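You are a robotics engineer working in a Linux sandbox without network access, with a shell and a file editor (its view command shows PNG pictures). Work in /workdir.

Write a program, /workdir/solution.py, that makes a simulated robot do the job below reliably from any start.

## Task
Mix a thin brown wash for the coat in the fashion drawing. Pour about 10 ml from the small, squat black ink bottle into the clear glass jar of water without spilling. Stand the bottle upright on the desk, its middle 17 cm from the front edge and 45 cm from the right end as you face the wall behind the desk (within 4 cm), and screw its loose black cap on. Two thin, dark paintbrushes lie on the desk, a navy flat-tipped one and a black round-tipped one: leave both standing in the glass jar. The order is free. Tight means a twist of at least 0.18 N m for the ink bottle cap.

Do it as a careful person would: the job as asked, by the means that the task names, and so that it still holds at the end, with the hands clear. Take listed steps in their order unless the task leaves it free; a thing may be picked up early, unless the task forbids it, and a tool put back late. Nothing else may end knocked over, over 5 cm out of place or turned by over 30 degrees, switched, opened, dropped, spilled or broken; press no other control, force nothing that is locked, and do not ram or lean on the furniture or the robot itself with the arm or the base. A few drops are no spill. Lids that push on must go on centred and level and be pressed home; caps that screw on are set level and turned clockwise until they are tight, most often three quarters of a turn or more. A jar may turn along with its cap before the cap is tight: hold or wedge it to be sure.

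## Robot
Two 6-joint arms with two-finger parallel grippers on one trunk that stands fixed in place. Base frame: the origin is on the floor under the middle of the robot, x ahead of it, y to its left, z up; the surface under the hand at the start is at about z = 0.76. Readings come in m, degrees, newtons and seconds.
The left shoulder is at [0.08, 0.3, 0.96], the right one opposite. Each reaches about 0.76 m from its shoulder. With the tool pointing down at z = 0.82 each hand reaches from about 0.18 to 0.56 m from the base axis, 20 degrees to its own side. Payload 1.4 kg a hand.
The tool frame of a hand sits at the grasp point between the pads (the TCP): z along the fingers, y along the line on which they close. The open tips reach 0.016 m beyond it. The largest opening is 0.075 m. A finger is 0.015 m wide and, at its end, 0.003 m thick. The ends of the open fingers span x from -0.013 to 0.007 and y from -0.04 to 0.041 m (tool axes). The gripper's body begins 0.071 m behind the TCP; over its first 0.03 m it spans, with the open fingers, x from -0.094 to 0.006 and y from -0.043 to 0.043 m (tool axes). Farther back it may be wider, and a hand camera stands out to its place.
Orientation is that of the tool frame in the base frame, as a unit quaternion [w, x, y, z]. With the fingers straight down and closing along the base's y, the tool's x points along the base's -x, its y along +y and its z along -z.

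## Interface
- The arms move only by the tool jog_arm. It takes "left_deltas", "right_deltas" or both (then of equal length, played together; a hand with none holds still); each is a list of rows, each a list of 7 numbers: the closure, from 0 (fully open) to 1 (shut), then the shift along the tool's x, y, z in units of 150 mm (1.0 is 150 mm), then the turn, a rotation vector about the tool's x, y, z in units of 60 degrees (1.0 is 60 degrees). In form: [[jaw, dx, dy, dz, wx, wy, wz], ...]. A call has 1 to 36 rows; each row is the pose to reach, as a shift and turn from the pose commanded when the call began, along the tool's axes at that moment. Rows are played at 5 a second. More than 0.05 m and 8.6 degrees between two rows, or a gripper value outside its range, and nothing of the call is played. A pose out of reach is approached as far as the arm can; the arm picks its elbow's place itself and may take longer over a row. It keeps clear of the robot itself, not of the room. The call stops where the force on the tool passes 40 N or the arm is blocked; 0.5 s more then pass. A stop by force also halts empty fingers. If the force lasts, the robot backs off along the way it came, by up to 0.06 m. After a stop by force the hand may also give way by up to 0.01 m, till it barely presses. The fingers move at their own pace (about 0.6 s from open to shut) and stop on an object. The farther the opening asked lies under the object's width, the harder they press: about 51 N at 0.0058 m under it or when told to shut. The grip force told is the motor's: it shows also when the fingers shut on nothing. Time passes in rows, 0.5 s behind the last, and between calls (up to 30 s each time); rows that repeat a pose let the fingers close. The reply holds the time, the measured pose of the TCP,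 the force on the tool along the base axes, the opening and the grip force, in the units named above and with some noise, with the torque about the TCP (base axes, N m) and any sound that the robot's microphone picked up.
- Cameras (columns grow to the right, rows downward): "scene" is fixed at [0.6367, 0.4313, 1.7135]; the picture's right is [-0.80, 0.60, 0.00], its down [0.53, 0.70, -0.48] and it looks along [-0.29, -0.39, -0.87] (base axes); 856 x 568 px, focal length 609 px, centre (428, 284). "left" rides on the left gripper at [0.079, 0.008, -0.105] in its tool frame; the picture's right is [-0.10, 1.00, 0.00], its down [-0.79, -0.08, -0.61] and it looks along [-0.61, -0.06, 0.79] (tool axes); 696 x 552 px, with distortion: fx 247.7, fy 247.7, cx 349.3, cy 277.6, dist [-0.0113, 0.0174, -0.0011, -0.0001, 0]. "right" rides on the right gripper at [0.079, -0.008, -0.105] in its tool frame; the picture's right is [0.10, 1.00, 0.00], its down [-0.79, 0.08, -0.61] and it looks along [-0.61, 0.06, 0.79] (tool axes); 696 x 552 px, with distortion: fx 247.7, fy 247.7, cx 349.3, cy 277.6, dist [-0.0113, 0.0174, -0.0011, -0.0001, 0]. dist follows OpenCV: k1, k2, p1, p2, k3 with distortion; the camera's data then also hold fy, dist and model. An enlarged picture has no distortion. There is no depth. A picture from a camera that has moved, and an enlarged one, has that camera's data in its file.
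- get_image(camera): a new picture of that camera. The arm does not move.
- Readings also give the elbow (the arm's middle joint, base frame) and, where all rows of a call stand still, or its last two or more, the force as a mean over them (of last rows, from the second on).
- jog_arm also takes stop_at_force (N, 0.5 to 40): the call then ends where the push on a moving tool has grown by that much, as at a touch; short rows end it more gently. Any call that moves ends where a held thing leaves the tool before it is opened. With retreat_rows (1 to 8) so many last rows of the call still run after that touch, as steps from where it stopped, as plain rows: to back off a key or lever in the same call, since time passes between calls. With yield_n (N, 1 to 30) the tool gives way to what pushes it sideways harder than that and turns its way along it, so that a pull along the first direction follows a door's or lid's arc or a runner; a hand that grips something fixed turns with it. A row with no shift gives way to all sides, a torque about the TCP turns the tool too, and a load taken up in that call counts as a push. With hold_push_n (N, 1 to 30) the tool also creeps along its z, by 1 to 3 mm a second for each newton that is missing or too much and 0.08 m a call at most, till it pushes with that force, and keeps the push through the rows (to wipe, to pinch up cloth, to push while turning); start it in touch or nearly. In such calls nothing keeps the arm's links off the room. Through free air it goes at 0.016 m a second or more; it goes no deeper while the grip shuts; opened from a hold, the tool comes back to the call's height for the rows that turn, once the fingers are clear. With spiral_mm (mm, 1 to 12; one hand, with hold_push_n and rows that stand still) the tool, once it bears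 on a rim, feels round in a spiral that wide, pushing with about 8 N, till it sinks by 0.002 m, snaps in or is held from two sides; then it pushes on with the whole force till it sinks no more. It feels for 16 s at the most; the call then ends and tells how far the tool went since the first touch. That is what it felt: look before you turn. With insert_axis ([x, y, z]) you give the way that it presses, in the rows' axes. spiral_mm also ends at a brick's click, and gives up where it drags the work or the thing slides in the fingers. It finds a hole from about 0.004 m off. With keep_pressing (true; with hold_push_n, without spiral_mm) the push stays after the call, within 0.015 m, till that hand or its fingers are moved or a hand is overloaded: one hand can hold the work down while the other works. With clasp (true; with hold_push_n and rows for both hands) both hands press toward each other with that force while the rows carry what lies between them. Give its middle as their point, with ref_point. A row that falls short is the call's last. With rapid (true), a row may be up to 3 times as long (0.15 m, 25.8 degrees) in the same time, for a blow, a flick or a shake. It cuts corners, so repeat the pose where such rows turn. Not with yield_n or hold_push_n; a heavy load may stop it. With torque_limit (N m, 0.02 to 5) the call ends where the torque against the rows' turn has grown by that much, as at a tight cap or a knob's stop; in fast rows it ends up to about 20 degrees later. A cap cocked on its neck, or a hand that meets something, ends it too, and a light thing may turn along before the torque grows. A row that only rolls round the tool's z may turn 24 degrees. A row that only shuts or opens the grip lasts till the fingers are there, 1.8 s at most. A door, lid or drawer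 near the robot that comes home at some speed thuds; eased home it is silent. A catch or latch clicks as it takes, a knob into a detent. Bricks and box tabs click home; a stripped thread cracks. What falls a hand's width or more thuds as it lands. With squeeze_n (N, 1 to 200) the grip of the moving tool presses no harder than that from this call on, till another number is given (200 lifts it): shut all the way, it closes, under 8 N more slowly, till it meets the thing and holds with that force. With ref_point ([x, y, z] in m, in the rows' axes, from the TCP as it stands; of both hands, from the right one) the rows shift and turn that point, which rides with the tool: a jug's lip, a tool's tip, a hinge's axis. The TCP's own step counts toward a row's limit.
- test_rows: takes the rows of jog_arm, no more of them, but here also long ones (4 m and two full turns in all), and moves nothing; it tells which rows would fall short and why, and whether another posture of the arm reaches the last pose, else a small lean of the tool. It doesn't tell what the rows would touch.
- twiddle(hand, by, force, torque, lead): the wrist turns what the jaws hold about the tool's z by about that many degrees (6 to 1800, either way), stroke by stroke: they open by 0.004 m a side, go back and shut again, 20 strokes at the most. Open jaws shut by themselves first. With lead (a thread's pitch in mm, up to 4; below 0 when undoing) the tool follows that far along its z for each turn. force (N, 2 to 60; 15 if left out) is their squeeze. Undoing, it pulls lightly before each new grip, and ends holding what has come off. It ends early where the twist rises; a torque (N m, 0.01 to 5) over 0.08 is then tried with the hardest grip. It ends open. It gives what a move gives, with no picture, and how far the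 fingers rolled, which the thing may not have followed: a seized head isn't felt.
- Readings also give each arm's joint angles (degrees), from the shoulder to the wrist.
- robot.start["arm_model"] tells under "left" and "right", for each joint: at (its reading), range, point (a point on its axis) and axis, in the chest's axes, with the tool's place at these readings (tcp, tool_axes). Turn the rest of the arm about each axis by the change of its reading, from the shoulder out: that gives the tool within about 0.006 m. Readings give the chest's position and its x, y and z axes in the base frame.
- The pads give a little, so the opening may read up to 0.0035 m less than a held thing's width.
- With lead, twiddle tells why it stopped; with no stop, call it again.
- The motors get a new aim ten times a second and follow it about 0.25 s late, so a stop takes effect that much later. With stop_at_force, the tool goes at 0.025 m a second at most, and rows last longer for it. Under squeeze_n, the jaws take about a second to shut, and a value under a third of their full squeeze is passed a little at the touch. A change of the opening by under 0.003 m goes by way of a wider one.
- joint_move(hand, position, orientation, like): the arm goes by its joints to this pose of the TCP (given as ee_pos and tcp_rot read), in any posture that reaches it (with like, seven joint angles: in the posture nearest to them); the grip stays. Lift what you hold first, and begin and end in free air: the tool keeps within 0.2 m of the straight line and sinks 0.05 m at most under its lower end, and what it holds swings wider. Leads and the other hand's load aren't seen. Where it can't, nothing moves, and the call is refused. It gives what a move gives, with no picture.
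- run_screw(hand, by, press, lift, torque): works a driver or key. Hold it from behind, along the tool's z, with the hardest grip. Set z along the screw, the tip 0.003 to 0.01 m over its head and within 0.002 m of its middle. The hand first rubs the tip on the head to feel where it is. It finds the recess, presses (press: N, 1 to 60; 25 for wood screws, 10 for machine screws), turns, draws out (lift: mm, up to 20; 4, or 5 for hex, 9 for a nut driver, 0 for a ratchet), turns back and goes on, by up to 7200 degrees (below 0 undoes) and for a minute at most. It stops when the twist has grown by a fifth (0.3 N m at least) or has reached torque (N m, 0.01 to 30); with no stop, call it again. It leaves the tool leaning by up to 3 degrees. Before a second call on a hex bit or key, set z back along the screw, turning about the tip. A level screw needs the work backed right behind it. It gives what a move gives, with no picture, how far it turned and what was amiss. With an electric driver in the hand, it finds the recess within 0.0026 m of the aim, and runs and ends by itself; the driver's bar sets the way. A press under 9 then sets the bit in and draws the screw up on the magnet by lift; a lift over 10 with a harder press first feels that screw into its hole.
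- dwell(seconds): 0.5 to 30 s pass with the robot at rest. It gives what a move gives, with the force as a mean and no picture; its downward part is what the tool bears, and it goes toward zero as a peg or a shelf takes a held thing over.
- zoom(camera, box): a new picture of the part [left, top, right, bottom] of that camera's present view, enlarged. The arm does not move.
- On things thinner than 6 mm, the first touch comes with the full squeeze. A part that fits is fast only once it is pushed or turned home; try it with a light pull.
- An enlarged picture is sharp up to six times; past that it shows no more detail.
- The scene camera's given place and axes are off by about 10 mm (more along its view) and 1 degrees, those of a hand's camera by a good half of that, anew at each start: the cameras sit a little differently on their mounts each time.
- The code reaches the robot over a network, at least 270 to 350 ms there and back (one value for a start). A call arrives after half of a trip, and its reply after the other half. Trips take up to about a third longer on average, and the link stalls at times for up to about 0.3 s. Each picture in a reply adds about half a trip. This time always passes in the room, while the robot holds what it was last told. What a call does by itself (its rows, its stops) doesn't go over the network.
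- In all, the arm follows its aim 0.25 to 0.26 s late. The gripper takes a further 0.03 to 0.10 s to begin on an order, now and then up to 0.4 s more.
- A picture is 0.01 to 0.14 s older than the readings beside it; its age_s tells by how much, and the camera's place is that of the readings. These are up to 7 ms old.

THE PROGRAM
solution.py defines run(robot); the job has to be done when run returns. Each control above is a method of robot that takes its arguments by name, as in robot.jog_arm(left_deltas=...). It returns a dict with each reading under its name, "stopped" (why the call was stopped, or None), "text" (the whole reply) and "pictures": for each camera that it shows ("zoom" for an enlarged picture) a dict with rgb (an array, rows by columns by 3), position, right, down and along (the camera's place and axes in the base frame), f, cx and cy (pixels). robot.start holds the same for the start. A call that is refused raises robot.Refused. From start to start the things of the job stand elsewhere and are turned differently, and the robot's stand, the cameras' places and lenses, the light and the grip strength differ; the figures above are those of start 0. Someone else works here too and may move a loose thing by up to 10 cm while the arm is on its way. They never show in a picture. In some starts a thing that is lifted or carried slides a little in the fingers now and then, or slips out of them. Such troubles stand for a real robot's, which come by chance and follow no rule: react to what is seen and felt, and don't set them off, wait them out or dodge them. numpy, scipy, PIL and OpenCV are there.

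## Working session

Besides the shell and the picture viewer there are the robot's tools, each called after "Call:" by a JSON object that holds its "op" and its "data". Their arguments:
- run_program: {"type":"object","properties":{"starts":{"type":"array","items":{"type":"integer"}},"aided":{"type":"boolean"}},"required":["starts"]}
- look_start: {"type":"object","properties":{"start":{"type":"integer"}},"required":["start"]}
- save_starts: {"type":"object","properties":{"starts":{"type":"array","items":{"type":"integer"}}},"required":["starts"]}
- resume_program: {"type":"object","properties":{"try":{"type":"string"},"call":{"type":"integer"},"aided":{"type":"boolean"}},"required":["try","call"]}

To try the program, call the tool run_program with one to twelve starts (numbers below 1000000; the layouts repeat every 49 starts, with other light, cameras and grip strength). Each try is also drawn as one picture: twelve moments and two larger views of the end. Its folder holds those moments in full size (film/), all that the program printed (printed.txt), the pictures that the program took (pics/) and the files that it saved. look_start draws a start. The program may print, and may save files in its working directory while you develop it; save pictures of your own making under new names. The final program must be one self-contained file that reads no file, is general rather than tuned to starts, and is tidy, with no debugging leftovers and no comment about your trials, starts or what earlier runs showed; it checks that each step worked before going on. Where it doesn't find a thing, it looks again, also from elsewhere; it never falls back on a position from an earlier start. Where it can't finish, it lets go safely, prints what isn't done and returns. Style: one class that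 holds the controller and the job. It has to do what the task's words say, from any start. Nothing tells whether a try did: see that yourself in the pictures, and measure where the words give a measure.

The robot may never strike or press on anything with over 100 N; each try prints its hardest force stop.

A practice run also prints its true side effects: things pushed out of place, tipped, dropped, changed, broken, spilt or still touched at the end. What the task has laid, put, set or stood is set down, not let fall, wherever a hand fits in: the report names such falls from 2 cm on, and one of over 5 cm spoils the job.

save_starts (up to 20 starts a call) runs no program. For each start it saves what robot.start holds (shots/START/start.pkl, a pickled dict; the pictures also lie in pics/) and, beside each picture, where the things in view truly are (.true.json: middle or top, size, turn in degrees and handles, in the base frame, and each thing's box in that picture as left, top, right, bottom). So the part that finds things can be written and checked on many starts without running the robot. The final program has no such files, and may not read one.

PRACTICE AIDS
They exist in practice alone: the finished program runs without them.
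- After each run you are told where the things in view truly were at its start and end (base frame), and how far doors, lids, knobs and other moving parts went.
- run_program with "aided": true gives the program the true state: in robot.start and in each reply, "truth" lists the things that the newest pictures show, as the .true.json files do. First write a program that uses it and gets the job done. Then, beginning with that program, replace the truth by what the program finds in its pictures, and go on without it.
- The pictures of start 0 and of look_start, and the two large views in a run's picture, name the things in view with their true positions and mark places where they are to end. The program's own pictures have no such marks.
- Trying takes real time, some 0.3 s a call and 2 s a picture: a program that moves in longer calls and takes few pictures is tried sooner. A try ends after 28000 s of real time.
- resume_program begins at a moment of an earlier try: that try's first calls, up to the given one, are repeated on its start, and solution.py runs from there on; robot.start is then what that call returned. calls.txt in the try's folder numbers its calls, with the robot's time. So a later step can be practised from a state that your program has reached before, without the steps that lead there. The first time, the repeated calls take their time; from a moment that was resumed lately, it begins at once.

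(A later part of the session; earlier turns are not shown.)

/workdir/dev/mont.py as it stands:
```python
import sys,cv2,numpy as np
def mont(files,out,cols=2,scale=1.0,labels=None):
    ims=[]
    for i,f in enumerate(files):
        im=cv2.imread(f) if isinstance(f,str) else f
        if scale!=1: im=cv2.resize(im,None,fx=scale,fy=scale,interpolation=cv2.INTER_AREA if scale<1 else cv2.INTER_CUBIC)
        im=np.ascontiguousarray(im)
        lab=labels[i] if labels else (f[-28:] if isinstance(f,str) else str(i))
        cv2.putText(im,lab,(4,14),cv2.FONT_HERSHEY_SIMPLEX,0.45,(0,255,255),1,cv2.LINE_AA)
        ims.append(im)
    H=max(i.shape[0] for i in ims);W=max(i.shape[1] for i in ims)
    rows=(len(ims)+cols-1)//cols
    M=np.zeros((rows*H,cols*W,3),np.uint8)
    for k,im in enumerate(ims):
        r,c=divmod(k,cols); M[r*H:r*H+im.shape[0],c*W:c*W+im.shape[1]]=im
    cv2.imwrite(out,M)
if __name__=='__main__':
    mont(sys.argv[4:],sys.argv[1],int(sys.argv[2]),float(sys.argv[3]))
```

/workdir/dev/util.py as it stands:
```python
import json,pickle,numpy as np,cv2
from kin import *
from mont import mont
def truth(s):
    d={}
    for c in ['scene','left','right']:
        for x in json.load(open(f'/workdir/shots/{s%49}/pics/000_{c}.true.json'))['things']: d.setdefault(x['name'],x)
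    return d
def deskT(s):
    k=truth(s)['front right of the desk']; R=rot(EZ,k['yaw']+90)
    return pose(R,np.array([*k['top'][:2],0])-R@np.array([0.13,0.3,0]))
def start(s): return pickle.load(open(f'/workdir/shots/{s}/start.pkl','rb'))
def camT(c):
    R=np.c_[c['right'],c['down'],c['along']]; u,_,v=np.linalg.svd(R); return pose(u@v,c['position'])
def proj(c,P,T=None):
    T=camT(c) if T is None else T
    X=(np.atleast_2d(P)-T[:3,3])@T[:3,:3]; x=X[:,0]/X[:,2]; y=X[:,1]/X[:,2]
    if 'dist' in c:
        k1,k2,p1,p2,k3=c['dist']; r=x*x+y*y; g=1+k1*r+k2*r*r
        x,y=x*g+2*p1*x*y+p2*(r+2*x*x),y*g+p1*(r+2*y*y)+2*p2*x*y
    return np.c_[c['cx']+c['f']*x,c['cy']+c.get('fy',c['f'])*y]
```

```bash
cd /workdir && sed -n 1,80p runs/036_start281/printed.txt | cut -c1-240; echo ...; sed -n 180,245p runs/036_start281/printed.txt | cut -c1-240
```

```text
[58 126s] stock {'jar': [0.497, -0.075, 0.76], 'bottle': [0.442, -0.272, 0.76], 'cap': [0.662, -0.004, 0.76], 'black brush': [0.398, 0.222, 0.762], 'navy brush': [0.415, 0.022, 0.762]} level 0.8066 cap z 1.0
DUMP pour058 after call 58 t 126.2
[58 126s] > pour
[58 126s] > pick right bottle
[59 126s] jar [None] [-0.3 -0.2  0. ] [([-0.0, -0.0], 0.47), ([-41.0, -21.0], 0.32), ([-0.0, -0.0], 0.5)] steep [0.9] shown [1.0] 
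[62 157s] close right bottle  sup 0.83 [0.6 0.9 0.7] [ 0.  0. -0.] at [ 0.443 -0.271  0.761] tilt 0.0 
[65 162s] close right bottle  sup 0.85 [ 0.  -0.4 -1. ] [0. 0. 0.] at [ 0.443 -0.272  0.76 ] tilt 0.0 
[74 173s] shut right 0.0439 55.8 tip z 8.1
[74 173s] hold right bottle 0.0439 55.8 lean 0 F [-3.8, 0.4, 0.6]
[75 173s] close right bottle held sup 0.82 [-0.2 -0.1  0. ] [ 0.  0. -0.] at [ 0.442 -0.272  0.76 ] tilt 0.1 
[78 182s] jar [None] [-0.2 -0.4 -0. ] [([-0.0, -0.0], 0.62), ([-0.0, -0.0], 0.62), ([-42.0, -21.0], 0.28)] steep [0.9] shown [0.88] 
[79 186s] tip (np.float64(-7.5), 55, 0.6) 54.3 lip [  4.5   0.7 149.4]
[80 186s] close right bottle held sup 0.79 [-0.2 -0.1  0.3] [0. 0. 0.] at [ 0.546 -0.081  0.889] tilt 54.3 
[81 191s] tip (np.float64(-7.5), 68, 0.3) 68.1 lip [  4.7  -0.6 145.7]
[83 192s] > observe left
[88 206s] jar ['left'] [-13.5 -30.9   0.1] [([2.0, -23.0], 0.23), ([-14.0, -31.0], 0.4), ([145.0, -2.0], 0.26)] steep [0.65] shown [1.0] 
[88 206s] > observe left
[93 219s] jar ['left', 'left'] [ -5.7 -25.1   0.1] [([0.0, -22.0], 0.21), ([-6.0, -25.0], 0.36)] steep [0.65, 0.68] shown [1.0, 1.0] 
[93 219s] jar seen False
[94 224s] tip (np.float64(-7.5), 0, 0.6) 0.3 lip [-66.8 -35.8 163.4]
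[96 226s] jar [None] [-0.2 -0.4 -0. ] [([-0.0, -0.0], 0.64), ([-0.0, -0.0], 0.64)] steep [0.9] shown [0.88] 
[97 231s] tip (np.float64(-7.5), 55, 0.6) 54.5 lip [  5.9  -3.  148.6]
[98 231s] close right bottle held sup 0.80 [-0. -0.  0.] [ 0.  0. -0.] at [ 0.547 -0.085  0.888] tilt 54.5 
[99 235s] tip (np.float64(-7.5), 68, 0.3) 68.1 lip [  4.6  -0.5 146.8]
[103 238s] > observe left
[108 252s] jar ['left'] [-12.5 -29.    0. ] [([4.0, -20.0], 0.18), ([-12.0, -29.0], 0.4)] steep [0.68] shown [1.0] 
[108 252s] > observe left
[113 268s] jar ['left', 'left'] None [([-4.0, -24.0], 0.15), ([-12.0, -29.0], 0.21), ([48.0, -155.0], 0.3)] steep [0.68, 0.46] shown [1.0, 1.0] 
[113 268s] jar seen False
[114 274s] tip (np.float64(-7.5), 0, 0.6) 0.1 lip [-68.5 -35.8 163.8]
[116 275s] jar [None] [-0.2 -0.4 -0. ] [([-0.0, -0.0], 0.64), ([-0.0, -0.0], 0.64)] steep [0.9] shown [0.88] 
[117 280s] tip (np.float64(-7.5), 55, 0.6) 54.6 lip [  5.3  -3.2 149.5]
[118 280s] close right bottle held sup 0.79 [ 0. -0. -0.] [ 0.  0. -0.] at [ 0.547 -0.085  0.889] tilt 54.6 
[119 284s] tip (np.float64(-7.5), 68, 0.3) 68.0 lip [  5.3  -0.2 146.4]
[121 289s] tip (np.float64(-7.5), 90.5, 0.5) 90.2 lip [  4.5  -1.3 127.6]
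[123 293s] close right bottle held sup 0.33 [ 0.6  0.  -1. ] [-0. -0. -0.] at [ 0.55  -0.083  0.897] tilt 89.8 
[124 301s] tip (np.float64(-7.5), 0, 0.6) 0.1 lip [-67.8 -35.1 164.2]
[124 301s] > put right
[126 306s] close right bottle held sup 0.82 [-0.   0.1  0. ] [-0.  0.  0.] at [ 0.442 -0.272  0.79 ] tilt 0.4 
[130 313s] press 4 [0.0, 0.5, 4.6] M [0.06, -0.09, 0.06] z -0.6
[131 314s] press 0.5 [-2.0, -0.4, 0.6] M [0.0, -0.02, 0.01] z -0.1
[131 314s] > let_go right
[133 318s] press 0 [0.3, -0.5, 0.0] M [-0.01, 0.0, 0.02] z 24.0
[135 320s] close right bottle  sup 0.74 [-0.1  0.   1.2] [-0.  0.  0.] at [ 0.441 -0.272  0.761] tilt 0.0 
DUMP pour136 after call 136 t 326.6
[136 327s] > pour
[136 327s] > pick right bottle
[137 327s] jar [None] [-24.9 -12.5   0. ] [([-25.0, -13.0], 0.5)] steep [0.9] shown [1.0] 
[137 327s] > observe left
[142 348s] jar [None, 'left'] None [([-19.0, -11.0], 0.19), ([0.0, 0.0], 0.34)] steep [0.9, 0.87] shown [1.0, 1.0] 
[142 348s] > observe left
[147 366s] jar [None, 'left', 'left'] [-17.7 -10.7  -0. ] [([-18.0, -11.0], 0.28)] steep [0.9, 0.87, 0.71] shown [1.0, 1.0, 1.0] 
[147 366s] JAR MOVED [ 0.48  -0.086  0.76 ] 
[150 370s] close right bottle  sup 0.75 [1.  0.5 0.2] [ 0. -0. -0.] at [ 0.441 -0.271  0.761] tilt 0.0 
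[152 374s] close right bottle  sup 0.83 [-0.5 -0.1 -1.3] [-0. -0. -0.] at [ 0.441 -0.272  0.76 ] tilt 0.0 
[157 382s] shut right 0.0445 56.0 tip z 7.7
[157 382s] hold right bottle 0.0445 56.0 lean 0 F [1.7, 0.9, 0.9]
[158 382s] close right bottle held sup 0.80 [ 0.6 -0.1  0.4] [ 0. -0. -0.] at [ 0.443 -0.273  0.76 ] tilt 0.4 
[161 390s] jar [None] [-7.2 -1.7 -0. ] [([-7.0, -2.0], 0.45)] steep [0.89] shown [0.88] 
[161 390s] > observe left
[166 405s] jar [None, 'left'] [-6.8 -1.5  0. ] [([-7.0, -1.0], 0.34)] steep [0.89, 0.71] shown [0.88, 1.0] 
[166 405s] JAR MOVED [ 0.473 -0.088  0.76 ] 
[168 406s] jar [None] [-0.4 -0.3 -0. ] [([-0.0, -0.0], 0.47)] steep [0.89] shown [0.88] 
[169 411s] tip (np.float64(-7.5), 55, 0.6) 55.0 lip [  5.4  -0.1 152.7]
[170 411s] close right bottle held sup 0.83 [-0.2 -0.1  0.2] [0. 0. 0.] at [ 0.522 -0.094  0.893] tilt 55.0 
[171 415s] tip (np.float64(-7.5), 68, 0.3) 68.1 lip [  4.5   0.3 144.2]
[172 415s] > observe left
[177 432s] jar ['left'] [ 6.6 -0.  -0. ] [([7.0, -0.0], 0.78)] steep [0.4] shown [1.0] 
[177 432s] jar seen True
[178 436s] tip (np.float64(-7.5), 90.5, 0.5) 90.4 lip [  4.7  -1.6 126.7]
[180 440s] close right bottle held sup 0.49 [ 0.3 -0.  -0.6] [ 0. -0. -0.] at [ 0.525 -0.095  0.897] tilt 89.6 
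[181 448s] tip (np.float64(-7.5), 0, 0.6) 0.2 lip [-67.8 -35.5 162.9]
[181 448s] > put right
[183 452s] close right bottle held sup 0.86 [-0.5 -0.1  0.8] [0. 0. 0.] at [ 0.415 -0.214  0.793] tilt 0.1 
[186 458s] press 4 [-2.6, -1.2, 5.9] M [0.05, -0.18, -0.04] z -0.5
[187 459s] press 0.5 [-2.3, -1.0, 0.4] M [0.01, 0.0, -0.01] z -0.0
[187 459s] > let_go right
[189 462s] press 0 [-2.5, -0.2, 0.6] M [0.02, -0.03, 0.01] z 23.1
[191 464s] close right bottle  sup 0.81 [ 0.1 -0.1  0.7] [-0.  0. -0.] at [ 0.416 -0.214  0.76 ] tilt 0.0 
DUMP start_cap192 after call 192 t 469.7
...
[390 831s] close right bottle  sup 0.93 [-0.1 -2.9 -0.4] [ 0. -0.  0.] at [ 0.412 -0.195  0.76 ] tilt 0.0 
DUMP stand_brush390 after call 390 t 831.3
[390 831s] > stand_brush black brush
[390 831s] > pick left black brush
[392 839s] jar [None] [-0.5 -0.4  0. ] [([-0.0, -0.0], 0.5)] steep [0.89] shown [1.0] 
[396 846s] close left black brush  sup 0.82 [-0.  -0.3  0. ] [ 0.2 -0.   0. ] at [0.398 0.222 0.762] tilt 90.0 
[405 859s] press 2.5 [4.5, -0.7, 1.4] M [-0.01, -0.04, 0.01] z 16.9
[406 862s] shut left 0.0025 33.8 tip z 0.6
[406 862s] hold left black brush 0.0025 33.8 lean 9 F [-3.9, 0.3, 0.5]
[407 863s] press 0 [0.1, -1.4, 0.2] M [0.0, -0.01, 0.03] z 2.5
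[411 876s] swivel [None] None best 0.50 at 0.5 open 0.0025 believed [ 0.473 -0.095  0.969] tilt 7 
[411 876s] > observe right
[416 888s] swivel [None, 'right'] -1.0 best 1.45 at -1.0 open 0.0025 believed [ 0.473 -0.095  0.969] tilt 7 
[417 888s] jar [None] [-0.5 -0.4  0. ] [([-0.0, -0.0], 0.5)] steep [0.89] shown [1.0] 
[421 894s] > observe right
[426 912s] jar ['right'] [13.4 24.8  0. ] [([13.0, 25.0], 0.37)] steep [0.78] shown [1.0] 
[426 912s] > observe right
[431 924s] jar ['right', 'right'] None [([11.0, 3.0], 0.25), ([15.0, 2.0], 0.24)] steep [0.78, 0.85] shown [1.0, 1.0] 
[431 924s] jar seen False
[434 929s] swivel [None] None best 0.50 at 0.5 open 0.0025 believed [ 0.472 -0.097  0.965] tilt 7 
[434 929s] > observe right
[439 942s] swivel [None, 'right'] -0.75 best 1.48 at -1.0 open 0.0025 believed [ 0.472 -0.097  0.965] tilt 7 
[440 942s] jar [None] [-0.2 -0.3 -0. ] [([-0.0, -0.0], 0.5)] steep [0.89] shown [1.0] 
[444 948s] > observe right
[449 960s] jar ['right'] [14.1 18.   0. ] [([14.0, 18.0], 0.38)] steep [0.84] shown [1.0] 
[449 960s] > observe right
[454 972s] jar ['right', 'right'] [ 8.4  2.9 -0. ] [([8.0, 3.0], 0.33)] steep [0.84, 0.8] shown [1.0, 1.0] 
[454 972s] jar seen False
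[457 978s] swivel [None] None best 0.50 at 0.0 open 0.0025 believed [ 0.472 -0.097  0.964] tilt 7 
[457 978s] > observe right
[462 990s] swivel [None, 'right'] -0.25 best 1.48 at -1.0 open 0.0025 believed [ 0.472 -0.097  0.964] tilt 7 
[463 990s] jar [None] [-0.2 -0.2 -0. ] [([-0.0, -0.0], 0.51)] steep [0.89] shown [1.0] 
[465 996s] > let_go left
[468 1008s] > observe right
[471 1016s] > observe right
[476 1030s] standing black brush True tilt 15
DUMP stand_brush476 after call 476 t 1029.5
[476 1030s] > stand_brush navy brush
[476 1030s] > pick right navy brush
[477 1030s] jar [None] [-3.  -0.2 -0. ] [([-3.0, -0.0], 0.44)] steep [0.89] shown [1.0] 
[480 1040s] close right navy brush  sup 0.87 [ 0.   0.3 -0.9] [-0.2  0.   0. ] at [0.415 0.023 0.762] tilt 90.0 
[483 1047s] press 2.5 [1.5, 1.8, 3.9] M [0.04, 0.04, -0.04] z 16.0
[484 1050s] shut right 0.0032 34.8 tip z -0.2
[484 1050s] hold right navy brush 0.0032 34.8 lean 0 F [-1.9, -1.9, 3.5]
[485 1052s] press 0 [0.9, 0.8, -0.3] M [0.01, 0.02, 0.02] z 2.7
[489 1064s] swivel [None] 21.5 best 0.72 at 21.5 open 0.0032 believed [ 0.493 -0.103  0.986] tilt 16 
[491 1067s] swivel [None] -21.75 best 0.83 at -21.5 open 0.0032 believed [ 0.456 -0.108  0.983] tilt 15 
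[493 1070s] swivel [None] 22.25 best 0.73 at 25.5 open 0.0032 believed [ 0.489 -0.103  0.984] tilt 16 
[495 1076s] swivel [None] -23.25 best 0.80 at -22.5 open 0.0032 believed [ 0.455 -0.107  0.984] tilt 15 
Traceback (most recent call last):
  File "solution.py", line 2615, in method
    return getattr(super(Talk, self), name)(*a, **k)
           ~~~~~~~~~~~~~~~~~~~~~~~~~~~~~~~~^^^^^^^^^
  File "solution.py", line 2323, in stand_brush
    self.dip_brush(name)
    ~~~~~~~~~~~~~~^^^^^^
  File "solution.py", line 2310, in dip_brush
    above, inside = self.hang_over_jar(hand, name)
                    ~~~~~~~~~~~~~~~~~~^^^^^^^^^^^^
  File "solution.py", line 2302, in hang_over_jar
    raise RuntimeError(f'the {name} cannot be brought over the jar')
RuntimeError: the navy brush cannot be brought over the jar
Trouble: the navy brush cannot be brought over the jar.
DUMP trouble495 after call 495 t 1075.9
[497 1079s] > put right
[501 1090s] press 4 [-0.1, 0.3, 7.1] M [0.08, 0.04, 0.02] z 3.5
```

```bash
cd /workdir && sed -n 1,92p runs/036_start285/printed.txt | cut -c1-240; echo ======; sed -n 1,56p runs/036_start287/printed.txt | cut -c1-240
```

```text
[60 136s] stock {'jar': [0.513, 0.052, 0.76], 'bottle': [0.526, -0.288, 0.76], 'cap': [0.702, 0.044, 0.76], 'black brush': [0.437, 0.271, 0.762], 'navy brush': [0.454, 0.071, 0.762]} level 0.8217 cap z 1.0
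DUMP pour060 after call 60 t 136.5
[60 136s] > pour
[60 136s] > pick right bottle
[61 136s] jar [None] [-0.3  1.2  0.1] [([-0.0, 1.0], 0.84), ([-0.0, 1.0], 0.84), ([120.0, 118.0], 0.27), ([16.0, -56.0], 0.37)] steep [0.67] shown [1.0] 
[65 167s] close right bottle  sup 0.78 [0.1 0.6 0.2] [ 0. -0. -0.] at [ 0.526 -0.287  0.76 ] tilt 0.0 
[71 176s] close right bottle  sup 0.81 [ 0.5 -0.6 -0.2] [ 0. -0. -0.] at [ 0.526 -0.288  0.76 ] tilt 0.0 
[79 186s] UNSETTLED right 3.3 [-1.8  0.1 -2.7] q [-3.2 52.1 73.3 52.9  0.6 99.6] lead [ 0.1 -0.4  0.  -0.5  0.2  0.1] F [4.3, -1.5, -2.1] time_s: 185.5
[80 188s] shut right 0.0445 51.5 tip z 11.6
[80 188s] hold right bottle 0.0445 51.5 lean 0 F [-0.2, -0.5, 0.7]
[81 188s] close right bottle held sup 0.83 [-0.3 -0.  -0.1] [0. 0. 0.] at [ 0.528 -0.288  0.76 ] tilt 0.2 
[84 196s] jar [None] [-0.2  1.2  0. ] [([-0.0, 1.0], 0.83), ([-0.0, 1.0], 0.83), ([120.0, 118.0], 0.27), ([16.0, -56.0], 0.35)] steep [0.67] shown [1.0] 
[85 202s] tip (np.float64(-7.5), 55, 0.6) 54.4 lip [  5.5  -0.6 147.1]
[86 202s] close right bottle held sup 0.81 [-0.3  0.  -0.1] [-0.  0. -0.] at [0.563 0.046 0.887] tilt 54.4 
[87 206s] tip (np.float64(-7.5), 68, 0.3) 67.4 lip [  5.7  -1.7 140.8]
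[89 207s] jar [None] [-1.   1.3  0. ] [([-1.0, 1.0], 0.88), ([-1.0, 1.0], 0.88), ([16.0, -56.0], 0.37), ([120.0, 118.0], 0.27)] steep [0.67] shown [0.71] 
[89 207s] jar seen True
[90 212s] tip (np.float64(-7.5), 90.5, 0.5) 90.5 lip [  6.2  -1.5 132.1]
[92 216s] close right bottle held sup 0.24 [ 0.3 -0.  -0.5] [ 0.  0. -0.] at [0.567 0.045 0.902] tilt 89.6 
[93 224s] tip (np.float64(-7.5), 0, 0.6) 0.9 lip [-105.2  -81.9  158.3]
[93 224s] > put right
[95 230s] close right bottle held sup 0.80 [-0.7 -0.  -0.6] [ 0.  0. -0.] at [ 0.522 -0.289  0.792] tilt 0.7 
[99 237s] press 4 [-4.5, -0.8, 5.7] M [0.03, 0.03, 0.02] z -1.0
[100 238s] press 0.5 [-2.4, -0.3, 0.4] M [0.07, -0.02, 0.01] z 0.3
[100 238s] > let_go right
[102 242s] press 0 [2.9, -0.3, 0.2] M [0.0, 0.02, -0.01] z 26.9
[104 244s] close right bottle  sup 0.79 [ 1.3 -0.1  1.2] [-0.  0. -0.] at [ 0.524 -0.289  0.761] tilt 0.0 
DUMP pour105 after call 105 t 250.4
[105 250s] > pour
[105 250s] > pick right bottle
[106 250s] jar [None] [-0.2  1.1 -0. ] [([-0.0, 1.0], 0.6)] steep [0.67] shown [1.0] 
[110 258s] close right bottle  sup 0.76 [ 0.7  0.8 -0.6] [-0. -0. -0.] at [ 0.524 -0.288  0.761] tilt 0.0 
[118 268s] close right bottle  sup 0.84 [ 0.7  0.2 -0.9] [-0. -0. -0.] at [ 0.524 -0.287  0.76 ] tilt 0.0 
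[125 279s] shut right 0.0437 51.0 tip z 9.5
[125 279s] hold right bottle 0.0437 51.0 lean 0 F [2.4, -0.1, 0.2]
[126 279s] close right bottle held sup 0.86 [ 0.5 -0.   1.6] [ 0.  0. -0.] at [ 0.523 -0.287  0.761] tilt 0.2 
[129 288s] jar [None] [-1.   1.4 -0. ] [([-1.0, 1.0], 0.5)] steep [0.67] shown [0.83] 
[130 293s] tip (np.float64(0.0), 55, 0.6) 54.5 lip [  5.   -0.7 148.8]
[131 293s] close right bottle held sup 0.87 [-0.1 -0.   4. ] [-0.  0. -0.] at [0.56  0.052 0.891] tilt 54.5 
[132 297s] tip (np.float64(0.0), 68, 0.3) 67.7 lip [  5.   -1.7 137.7]
[134 298s] jar [None] [-0.5  2.1 -0. ] [([-1.0, 2.0], 0.49)] steep [0.67] shown [0.71] 
[134 298s] jar seen True
[135 303s] tip (np.float64(0.0), 90.5, 0.5) 90.6 lip [  5.7   0.1 131.8]
[137 307s] close right bottle held sup 0.00 [0.  0.  0.1] [-0.  0.  0.] at [0.567 0.052 0.9  ] tilt 89.5 
[138 315s] tip (np.float64(0.0), 0, 0.6) 0.2 lip [-103.2  -80.3  164.4]
[138 315s] > put right
[140 319s] close right bottle held sup 0.85 [-0.1 -0.   0.1] [ 0.  0. -0.] at [ 0.434 -0.146  0.79 ] tilt 0.7 
[145 327s] press 4 [1.8, 0.1, 6.2] M [-0.05, 0.09, -0.02] z -0.8
[146 328s] press 0.5 [-3.7, -2.3, -0.2] M [-0.02, -0.04, -0.01] z 0.1
[146 328s] > let_go right
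[148 331s] press 0 [-3.7, -1.4, -0.1] M [0.04, -0.04, -0.04] z 20.3
[150 334s] close right bottle  sup 0.68 [0.1 0.4 0.5] [0. 0. 0.] at [ 0.436 -0.142  0.76 ] tilt 0.0 
DUMP start_cap151 after call 151 t 340.0
[151 340s] > start_cap
[151 340s] > drag_cap left
[151 340s] > drag_cap right
[152 340s] jar [None] [-0.2  1.1 -0. ] [([-0.0, 1.0], 0.6)] steep [0.67] shown [1.0] 
[156 350s] close right cap  sup 0.77 [-1.6  1.3 -2.2] [-0.  0. -0.] at [0.7   0.046 0.758] tilt 0.0 
[159 359s] press 2.5 [11.3, 4.9, -1.5] M [-0.01, 0.04, 0.02] z 16.9
[162 370s] press 0 [1.0, 2.1, -0.9] M [0.03, -0.06, -0.01] z 19.3
[166 377s] close right cap  sup 0.75 [-4.9  7.5  0.7] [ 0. -0. -0.] at [ 0.649 -0.004  0.758] tilt 0.0 
[166 377s] > pick right cap
[167 377s] > observe left
[172 396s] jar ['left'] [ 0.9 -0.8 -0. ] [([1.0, -1.0], 0.39)] steep [0.94] shown [1.0] 
[176 402s] close right cap  sup 0.90 [ 1.6 -0.8 -0.2] [ 0. -0.  0.] at [ 0.65  -0.004  0.758] tilt 0.0 
[178 406s] close right cap  sup 0.85 [-1.5 -1.6 -0. ] [ 0. -0. -0.] at [ 0.649 -0.006  0.758] tilt 0.0 
[186 416s] UNSETTLED right 4.8 [2.3 2.  3.4] q [ 24.2  71.3  48.4  12.2 -10.9 -12.7] lead [ 0.2  0.6 -0.4 -0.2  0.1 -0.2] F [-12.5, -5.9, 2.0] time_s: 416.1
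[187 423s] shut right 0.0335 44.5 tip z 5.1
[188 425s] hold right cap 0.0386 0.1 lean 47 F [-5.8, -2.5, 1.1]
Traceback (most recent call last):
  File "solution.py", line 1747, in pick
    self.hold(hand, name, self.where[name])
    ~~~~~~~~~^^^^^^^^^^^^^^^^^^^^^^^^^^^^^^
  File "solution.py", line 2572, in hold
    try: return super().hold(hand, name, *a, **k)
                ~~~~~~~~~~~~^^^^^^^^^^^^^^^^^^^^^
  File "solution.py", line 1696, in hold
    self.shut(hand, name, WIDTHS[name])
    ~~~~~~~~~^^^^^^^^^^^^^^^^^^^^^^^^^^
  File "solution.py", line 1692, in shut
    raise RuntimeError(f'the {hand} hand has missed the {name}')
RuntimeError: the right hand has missed the cap
Trouble: the right hand has missed the cap.
DUMP trouble188 after call 188 t 424.9
DUMP start_cap192 after call 192 t 436.4
[192 436s] > start_cap
[192 436s] > look_around
DUMP stock232 after call 232 t 532.2
[232 532s] jar [None, None, None, None] [-0.   0.7  0. ] [([-0.0, 1.0], 0.66)] steep [0.67, 0.67, 0.67] shown [0.0, 1.0, 0.0] 
[232 532s] stock {'jar': [0.513, 0.053, 0.76], 'bottle': [0.436, -0.143, 0.76], 'cap': [0.646, -0.003, 0.76], 'black brush': [0.438, 0.271, 0.762], 'navy brush': [0.454, 0.071, 0.762]} level 0.8217 cap z 1.0
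[232 532s] > pick left cap
[233 532s] jar [None] [-0.2  0.3 -0. ] [([-0.0, 0.0], 0.58)] steep [0.67] shown [1.0] 
======
[59 131s] stock {'jar': [0.415, 0.154, 0.76], 'bottle': [0.434, -0.201, 0.76], 'cap': [0.621, 0.041, 0.76], 'black brush': [0.352, 0.268, 0.762], 'navy brush': [0.373, 0.069, 0.762]} level 0.8222 cap z 1.0
DUMP pour059 after call 59 t 131.4
[59 131s] > pour
[59 131s] > pick right bottle
[60 131s] jar [None] [-0.3  0.6  0.1] [([-0.0, 1.0], 0.73), ([27.0, 8.0], 0.47)] steep [0.87] shown [1.0] 
[63 162s] close right bottle  sup 0.84 [0.5 0.6 0.3] [0. 0. 0.] at [ 0.434 -0.2    0.76 ] tilt 0.0 
[66 167s] close right bottle  sup 0.77 [-0.1 -0.2 -0.5] [0. 0. 0.] at [ 0.434 -0.2    0.76 ] tilt 0.0 
[70 174s] shut right 0.0441 58.2 tip z 8.3
[70 174s] hold right bottle 0.0441 58.2 lean 0 F [-0.7, 0.1, -0.5]
[71 174s] close right bottle held sup 0.86 [ 0.1 -0.2  0.4] [ 0.  0. -0.] at [ 0.433 -0.2    0.76 ] tilt 0.2 
[74 183s] jar [None] [-0.2  0.5  0.1] [([-0.0, 1.0], 0.68), ([27.0, 8.0], 0.4)] steep [0.87] shown [1.0] 
[75 188s] tip (np.float64(15.0), 55, 0.6) 54.4 lip [  5.5   0.6 148.5]
[76 188s] close right bottle held sup 0.89 [-0.3  0.   4.2] [-0.  0.  0.] at [0.46  0.165 0.89 ] tilt 54.4 
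[77 192s] tip (np.float64(15.0), 68, 0.3) 67.4 lip [  4.5   0.4 139.6]
[81 196s] > observe left
[86 207s] jar ['left'] [-0.9  1.1  0.1] [([-1.0, 1.0], 0.68), ([-1.0, 1.0], 0.68)] steep [0.63] shown [1.0] 
[86 207s] jar seen True
[87 211s] tip (np.float64(15.0), 90.5, 0.5) 90.3 lip [  4.6  -0.3 128.1]
[89 215s] close right bottle held sup 0.00 [0. 0. 0.] [0. 0. 0.] at [0.466 0.166 0.898] tilt 89.7 
[90 223s] tip (np.float64(15.0), 0, 0.6) 0.5 lip [ -79.5 -103.8  165.6]
[90 223s] > put right
[92 229s] close right bottle held sup 0.84 [0.2 0.1 0.5] [-0.  0.  0.] at [ 0.432 -0.201  0.79 ] tilt 0.2 
[96 236s] press 4 [-1.2, -0.8, 5.6] M [-0.01, 0.0, -0.02] z -0.9
[97 237s] press 0.5 [-2.0, 0.1, -0.3] M [-0.02, 0.01, -0.02] z -0.1
[97 237s] > let_go right
[99 240s] press 0 [0.1, -0.4, 0.2] M [0.03, -0.01, -0.04] z 19.3
[101 243s] close right bottle  sup 0.70 [-0.  -0.2  1.1] [-0.  0.  0.] at [ 0.434 -0.2    0.761] tilt 0.0 
DUMP pour102 after call 102 t 250.1
[102 250s] > pour
[102 250s] > pick right bottle
[103 250s] jar [None] [-0.3  1.2 -0. ] [([-0.0, 1.0], 0.41)] steep [0.87] shown [1.0] 
[106 257s] close right bottle  sup 0.83 [ 1.6  1.4 -0.1] [ 0. -0. -0.] at [ 0.432 -0.199  0.761] tilt 0.0 
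[109 263s] close right bottle  sup 0.78 [-0.1 -0.3 -0.4] [ 0. -0.  0.] at [ 0.433 -0.199  0.76 ] tilt 0.0 
[116 273s] shut right 0.0439 57.6 tip z 8.8
[116 273s] hold right bottle 0.0439 57.6 lean 0 F [-0.8, 0.6, 1.1]
[117 273s] close right bottle held sup 0.81 [ 0.1 -0.1 -0. ] [0. 0. 0.] at [ 0.434 -0.199  0.76 ] tilt 0.2 
[120 282s] jar [None] [-0.3  1.2 -0. ] [([-0.0, 1.0], 0.38)] steep [0.87] shown [1.0] 
[121 287s] tip (np.float64(15.0), 55, 0.6) 54.6 lip [  4.2   0.7 148.5]
[122 287s] close right bottle held sup 0.82 [ 0.1  0.  -0.3] [-0.  0.  0.] at [0.462 0.166 0.888] tilt 54.6 
[123 291s] tip (np.float64(15.0), 68, 0.3) 68.0 lip [  5.    0.7 142.6]
[125 292s] > observe left
[130 303s] jar ['left'] [ 1.4  2.2 -0. ] [([1.0, 2.0], 0.5)] steep [0.71] shown [0.96] 
[130 303s] jar seen True
[131 307s] tip (np.float64(15.0), 90.5, 0.5) 90.6 lip [  5.4   1.6 130.4]
[133 311s] close right bottle held sup 0.00 [0. 0. 0.] [0. 0. 0.] at [0.466 0.168 0.9  ] tilt 89.4 
[134 319s] tip (np.float64(15.0), 0, 0.6) 0.3 lip [ -81.  -105.4  162.9]
[134 319s] > put right
[136 324s] close right bottle held sup 0.83 [-4.9  0.1  5.1] [-0. -0.  0.] at [ 0.397 -0.153  0.797] tilt 0.3 
[144 336s] press 4 [-4.3, -2.6, 3.0] M [-0.07, 0.02, 0.0] z -0.7
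[145 337s] press 0.5 [-1.3, -1.6, -0.2] M [0.06, -0.03, -0.03] z -0.1
[145 337s] > let_go right
[147 341s] press 0 [0.6, 0.5, 0.1] M [-0.01, -0.03, 0.02] z 19.5
[149 343s] close right bottle  sup 0.69 [ 0.3 -0.  -0. ] [-0.  0.  0.] at [ 0.398 -0.147  0.76 ] tilt 0.0 
DUMP start_cap150 after call 150 t 350.5
[150 350s] > start_cap
[150 350s] > pick left cap
```

```bash
cd /workdir && cat dev/ld.py; ls dev; ls runs | awk -F_ '{print $1}' | uniq -c | tr '\n' ' '; find runs -name "stock*.pkl" -o -name "survey*.pkl" | head -80; ls runs/036_start281 runs/036_start281/pics | head -120; df -h . | tail -1
```

```text
import sys,pickle; sys.path.insert(0,'/workdir/dev')
import numpy as np, cv2
from util import start,deskT,truth,mont
from core import *
np.set_printoptions(precision=3,suppress=True,linewidth=200)
exec(open('/workdir/dev/devbase.py').read())
def load(path): return Dev.restore(None,path)
def qs(r,hand):
    j,s=r[hand+'_joint angles'],SIDE[hand]
    return np.array([-s*j[0],j[1],j[3],j[4],-s*(j[5]-90),-s*j[6]])
SURVEYS={0:'007',9:'007',2:'012',15:'012',19:'012',24:'012',32:'012',35:'012',43:'012',47:'012'}
def survey(s): return load(f'/workdir/runs/{SURVEYS[s]}_start{s}/survey.pkl')
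def crop(v,c,half,size=240,marks=None):
    uv=project(v,c); k=size/2/(v.f*half/max((c-v.T[:3,3])@v.T[:3,2],0.02))
    M=np.array([[k,0,size/2-k*uv[0]],[0,k,size/2-k*uv[1]]]); im=cv2.warpAffine(v.rgb[...,::-1].copy(),M,(size,size),flags=cv2.INTER_CUBIC)
    if marks is not None:
        for p in marks: cv2.circle(im,tuple(int(x) for x in np.clip((p-uv)*k+size/2,-99,9999)),1,(0,255,0),-1)
    return im
def seeing(views,c,n=5):
    return sorted([v for v in views if np.all((project(v,c)>20)&(project(v,c)<np.array(v.rgb.shape[1::-1])-20)) and sample(v.clear,project(v,c[None]))[0]>0.5],key=lambda v:np.linalg.norm(v.T[:3,3]-c)/v.f)[:n]
def gauge(s,ex):
    E,ok=find_desk([ex['whole']]+ex['tiles']+ex['views']); return shifted(E,E[:3,:3]@(0,0.0025,0))@inv(deskT(s))
_truth=truth
def truth(s):
    t=_truth(s); D=deskT(s); yaw=turn_of(D[:3,:3])[2]
    for n,c,a in (('ink bottle cap',(0.414,0.642,0.766),-90),('navy flat brush',(0.069,0.67,0.763),-90),('black round brush',(0.23,0.87,0.763),90),
                  ('navy fine liner',(0.406,0.61,0.765),-48),('charcoal pencil',(0.428,0.568,0.764),-37)):
        t.setdefault(n,dict(centre=apply(D,np.array(c)),yaw=a+yaw))
    return t
def fatten(v):
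    for k,x in vars(make_view(dict(rgb=v.rgb,f=v.f,cx=0,cy=0),v.T)).items():
        if k not in ('centre','dist','clear','hand','T'): setattr(v,k,x)
def gauge(s,ex):
    E,ok=find_desk([ex['whole']]+ex['tiles']+ex['views']); return E@inv(deskT(s))
build.sh
core.py
devbase.py
e1.py
e10.py
e2.py
e3.py
e4.py
e5.py
e6.py
e7.py
e8.py
e9.py
ed.py
empty.py
exp2.py
exp3.py
full.py
kin.py
ld.py
mk.sh
mock.py
mont.py
pourlook.py
py
r123.py
reg.py
summ.py
summ2.py
t.py
t10.py
t11.py
t12.py
t13.py
t14.py
t15.py
t16.py
t17.py
t18.py
t19.py
t2.py
t20.py
t21.py
t22.py
t23.py
t24.py
t25.py
t26.py
t27.py
t28.py
t29.py
t3.py
t30.py
t31.py
t32.py
t33.py
t34.py
t35.py
t36.py
t37.py
t38.py
t39.py
t4.py
t40.py
t41.py
t42.py
t43.py
t5.py
t50.py
t51.py
t52.py
t53.py
t54.py
t55.py
t56.py
t57.py
t6.py
t7.py
t8.py
t9.py
util.py
variants.txt
views.py
      1 004       3 005       1 006       3 007       1 008       1 009       1 010       1 011      10 012       1 013       1 014       1 015       1 016       8 017       1 018       1 019       1 020       1 021       1 022       1 023       1 024       1 025       1 026       1 027       1 028      10 029       1 030       8 031       1 032       1 033       7 034       7 035       7 036 runs/012_start2/survey.pkl
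runs/007_start9/survey.pkl
runs/012_start35/survey.pkl
runs/012_start32/survey.pkl
runs/012_start19/survey.pkl
runs/034_start193/stock175.pkl
runs/034_start193/stock123.pkl
runs/012_start15/survey.pkl
runs/034_start188/stock336.pkl
runs/036_start281/stock547.pkl
runs/033_start123/stock365.pkl
runs/007_start0/survey.pkl
runs/036_start274/stock379.pkl
runs/012_start24/survey.pkl
runs/036_start285/stock232.pkl
runs/012_start43/survey.pkl
runs/036_start248/stock142.pkl
runs/036_start248/stock101.pkl
runs/036_start248/stock184.pkl
runs/036_start248/stock225.pkl
runs/012_start47/survey.pkl
runs/036_start281:
c062_0_bottl.png
c065_0_bottl.png
c075_0_bottl.png
c080_0_bottl.png
c098_0_bottl.png
c118_0_bottl.png
c123_0_bottl.png
c126_0_bottl.png
c135_0_bottl.png
c150_0_bottl.png
c152_0_bottl.png
c158_0_bottl.png
c170_0_bottl.png
c180_0_bottl.png
c183_0_bottl.png
c191_0_bottl.png
c197_0_cap.png
c200_0_cap.png
c204_0_cap.png
c207_0_cap.png
c209_0_cap.png
c225_0_cap.png
c227_0_bottl.png
c229_0_bottl.png
c243_0_bottl.png
c246_0_bottl.png
c260_0_bottl.png
c264_0_bottl.png
c281_0_bottl.png
c285_0_bottl.png
c294_0_bottl.png
c298_0_bottl.png
c300_0_bottl.png
c309_0_bottl.png
c312_0_bottl.png
c323_0_bottl.png
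c330_0_bottl.png
c335_0_bottl.png
c337_0_bottl.png
c365_0_bottl.png
c371_0_bottl.png
c373_0_bottl.png
c379_0_bottl.png
c382_0_bottl.png
c390_0_bottl.png
c396_0_black.png
c480_0_navy .png
c506_0_navy .png
c566_0_navy .png
calls.txt
film
film.png
jar088.pkl
jar093.pkl
jar108.pkl
jar113.pkl
jar177.pkl
jar426.pkl
jar431.pkl
jar449.pkl
jar454.pkl
jar596.pkl
pics
pour058.key
pour058.pkl
pour136.key
pour136.pkl
printed.txt
run_cap_down240.key
run_cap_down240.pkl
solution.py
stand_bottle367.key
stand_bottle367.pkl
stand_bottle607.key
stand_bottle607.pkl
stand_brush390.key
stand_brush390.pkl
stand_brush476.key
stand_brush476.pkl
stand_brush507.key
stand_brush507.pkl
start_cap192.key
start_cap192.pkl
stock547.key
stock547.pkl
swivel411.pkl
swivel416.pkl
swivel434.pkl
swivel439.pkl
swivel457.pkl
swivel462.pkl
swivel489.pkl
swivel491.pkl
swivel493.pkl
swivel495.pkl
swivel592.pkl
tighten_cap294.key
tighten_cap294.pkl
trouble495.key
trouble495.pkl

runs/036_start281/pics:
000_left.json
000_left.png
000_right.json
000_right.png
000_scene.json
000_scene.png
009_scene.json
009_scene.png
010_zoom.json
010_zoom.png
011_zoom.json
011_zoom.png
012_zoom.json
012_zoom.png
013_zoom.json
013_zoom.png
014_zoom.json
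/dev/vda        252G   13G   69G  16% /
```

View /workdir/runs/036_start248/film.png

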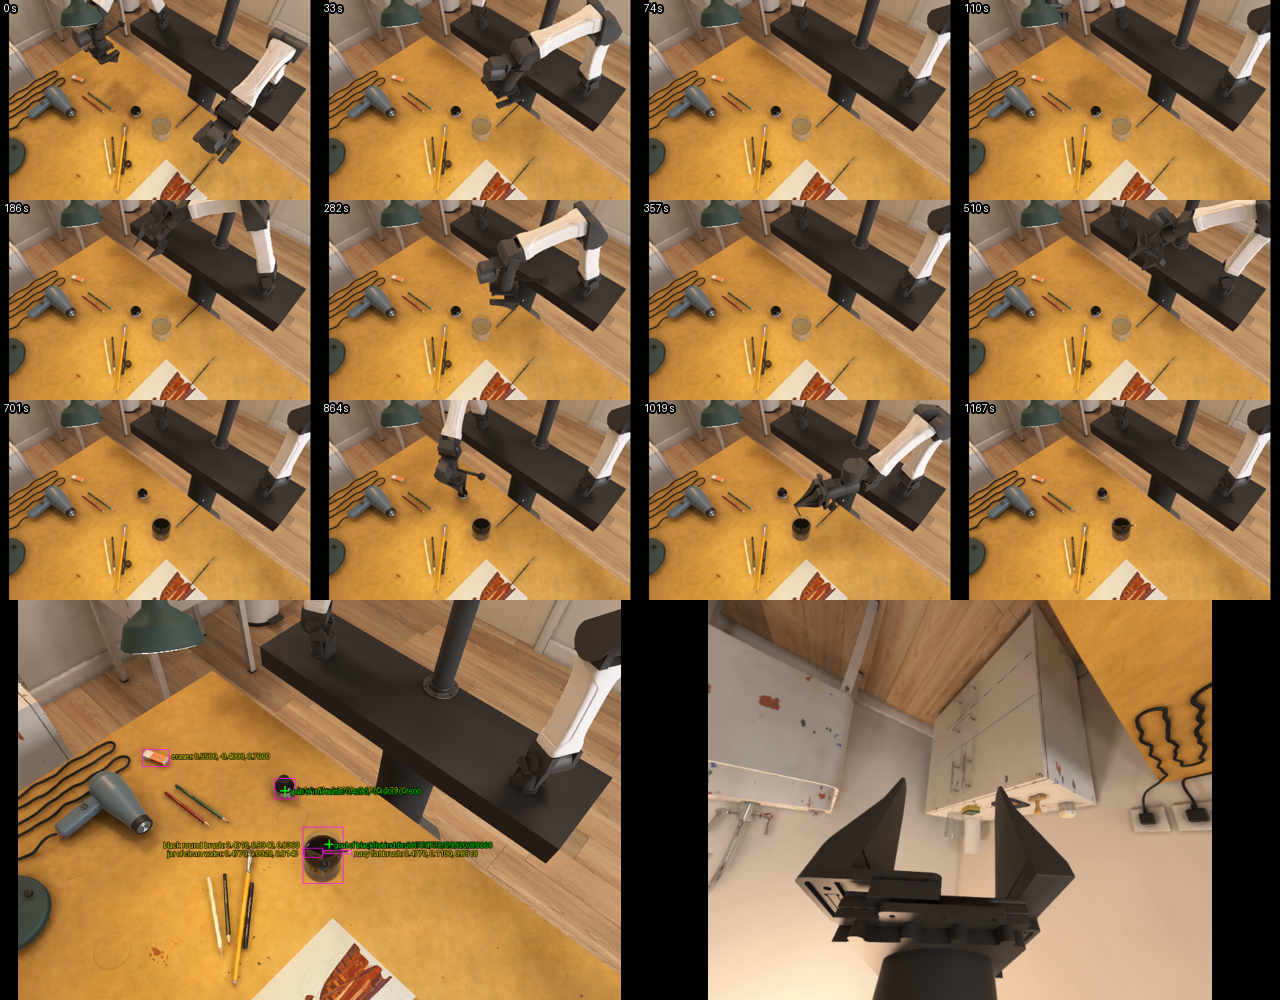

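```bash
cd /workdir && cat runs/036_start281/pics/010_zoom.json; echo; ls runs/036_start281/pics | head -70 | grep png | tr '\n' ' '; cat runs/036_start281/pics/018_left.json 2>/dev/null | head -c 900; head -30 runs/036_start281/calls.txt | cut -c1-150; ls runs/*/pour0*.pkl; cat dev/util.py
```

```text
{"position": [0.8836, 0.1134, 1.728], "right": [-0.3544, 0.9351, 0.0], "down": [0.7889, 0.299, -0.5368], "along": [-0.502, -0.1902, -0.8437], "f": 1665.0, "cx": 849.3, "cy": 391.8, "age_s": 0.066}
000_left.png 000_right.png 000_scene.png 009_scene.png 010_zoom.png 011_zoom.png 012_zoom.png 013_zoom.png 014_zoom.png 015_zoom.png 019_left.png 023_left.png 027_left.png 031_left.png 035_left.png 039_left.png 043_left.png 050_right.png 054_right.png 058_right.png 062_right.png 066_right.png 070_right.png 074_right.png 076_zoom.png 079_right.png 080_zoom.png 084_zoom.png 095_zoom.png 099_zoom.png 101_zoom.png 105_zoom.png 108_left.png 109_zoom.png 114_left.png 1 1.1 s joint_move
2 2.7 s jog_arm
3 6.4 s jog_arm
4 7.5 s joint_move
5 9.1 s jog_arm
6 12.7 s jog_arm
7 13.1 s get_image
8 13.8 s zoom
9 14.3 s zoom
10 14.8 s zoom
11 15.4 s zoom
12 15.9 s zoom
13 16.4 s zoom
14 20.5 s jog_arm
15 21.9 s dwell
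16 22.2 s get_image
17 26.6 s jog_arm
18 28.0 s dwell
19 28.3 s get_image
20 33.0 s jog_arm
21 34.3 s dwell
22 34.6 s get_image
23 40.2 s jog_arm
24 41.5 s dwell
25 41.8 s get_image
26 46.1 s jog_arm
27 47.4 s dwell
28 47.7 s get_image
29 56.4 s jog_arm
30 57.7 s dwell
runs/016_start15/pour061.pkl
runs/017_start1/pour059.pkl
runs/017_start13/pour059.pkl
runs/017_start2/pour059.pkl
runs/017_start23/pour059.pkl
runs/017_start25/pour083.pkl
runs/017_start4/pour058.pkl
runs/017_start43/pour057.pkl
runs/017_start5/pour058.pkl
runs/029_start50/pour059.pkl
runs/029_start51/pour058.pkl
runs/029_start59/pour058.pkl
runs/029_start72/pour058.pkl
runs/029_start74/pour059.pkl
runs/029_start81/pour059.pkl
runs/029_start81/pour090.pkl
runs/029_start92/pour058.pkl
runs/029_start96/pour058.pkl
runs/031_start102/pour060.pkl
runs/031_start103/pour058.pkl
runs/031_start113/pour058.pkl
runs/031_start123/pour059.pkl
runs/031_start126/pour058.pkl
runs/031_start130/pour059.pkl
runs/031_start141/pour057.pkl
runs/034_start159/pour060.pkl
runs/034_start165/pour058.pkl
runs/034_start166/pour060.pkl
runs/034_start178/pour057.pkl
runs/034_start188/pour058.pkl
runs/034_start192/pour057.pkl
runs/034_start193/pour057.pkl
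runs/034_start193/pour084.pkl
runs/035_start153/pour060.pkl
runs/035_start156/pour058.pkl
runs/035_start166/pour060.pkl
runs/035_start167/pour057.pkl
runs/035_start179/pour057.pkl
runs/035_start182/pour059.pkl
runs/035_start194/pour058.pkl
runs/036_start248/pour061.pkl
runs/036_start248/pour063.pkl
runs/036_start273/pour059.pkl
runs/036_start274/pour059.pkl
runs/036_start281/pour058.pkl
runs/036_start285/pour060.pkl
runs/036_start286/pour061.pkl
runs/036_start287/pour059.pkl
import json,pickle,numpy as np,cv2
from kin import *
from mont import mont
def truth(s):
    d={}
    for c in ['scene','left','right']:
        for x in json.load(open(f'/workdir/shots/{s%49}/pics/000_{c}.true.json'))['things']: d.setdefault(x['name'],x)
    return d
def deskT(s):
    k=truth(s)['front right of the desk']; R=rot(EZ,k['yaw']+90)
    return pose(R,np.array([*k['top'][:2],0])-R@np.array([0.13,0.3,0]))
def start(s): return pickle.load(open(f'/workdir/shots/{s}/start.pkl','rb'))
def camT(c):
    R=np.c_[c['right'],c['down'],c['along']]; u,_,v=np.linalg.svd(R); return pose(u@v,c['position'])
def proj(c,P,T=None):
    T=camT(c) if T is None else T
    X=(np.atleast_2d(P)-T[:3,3])@T[:3,:3]; x=X[:,0]/X[:,2]; y=X[:,1]/X[:,2]
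    if 'dist' in c:
        k1,k2,p1,p2,k3=c['dist']; r=x*x+y*y; g=1+k1*r+k2*r*r
        x,y=x*g+2*p1*x*y+p2*(r+2*x*x),y*g+p1*(r+2*y*y)+2*p2*x*y
    return np.c_[c['cx']+c['f']*x,c['cy']+c.get('fy',c['f'])*y]
```

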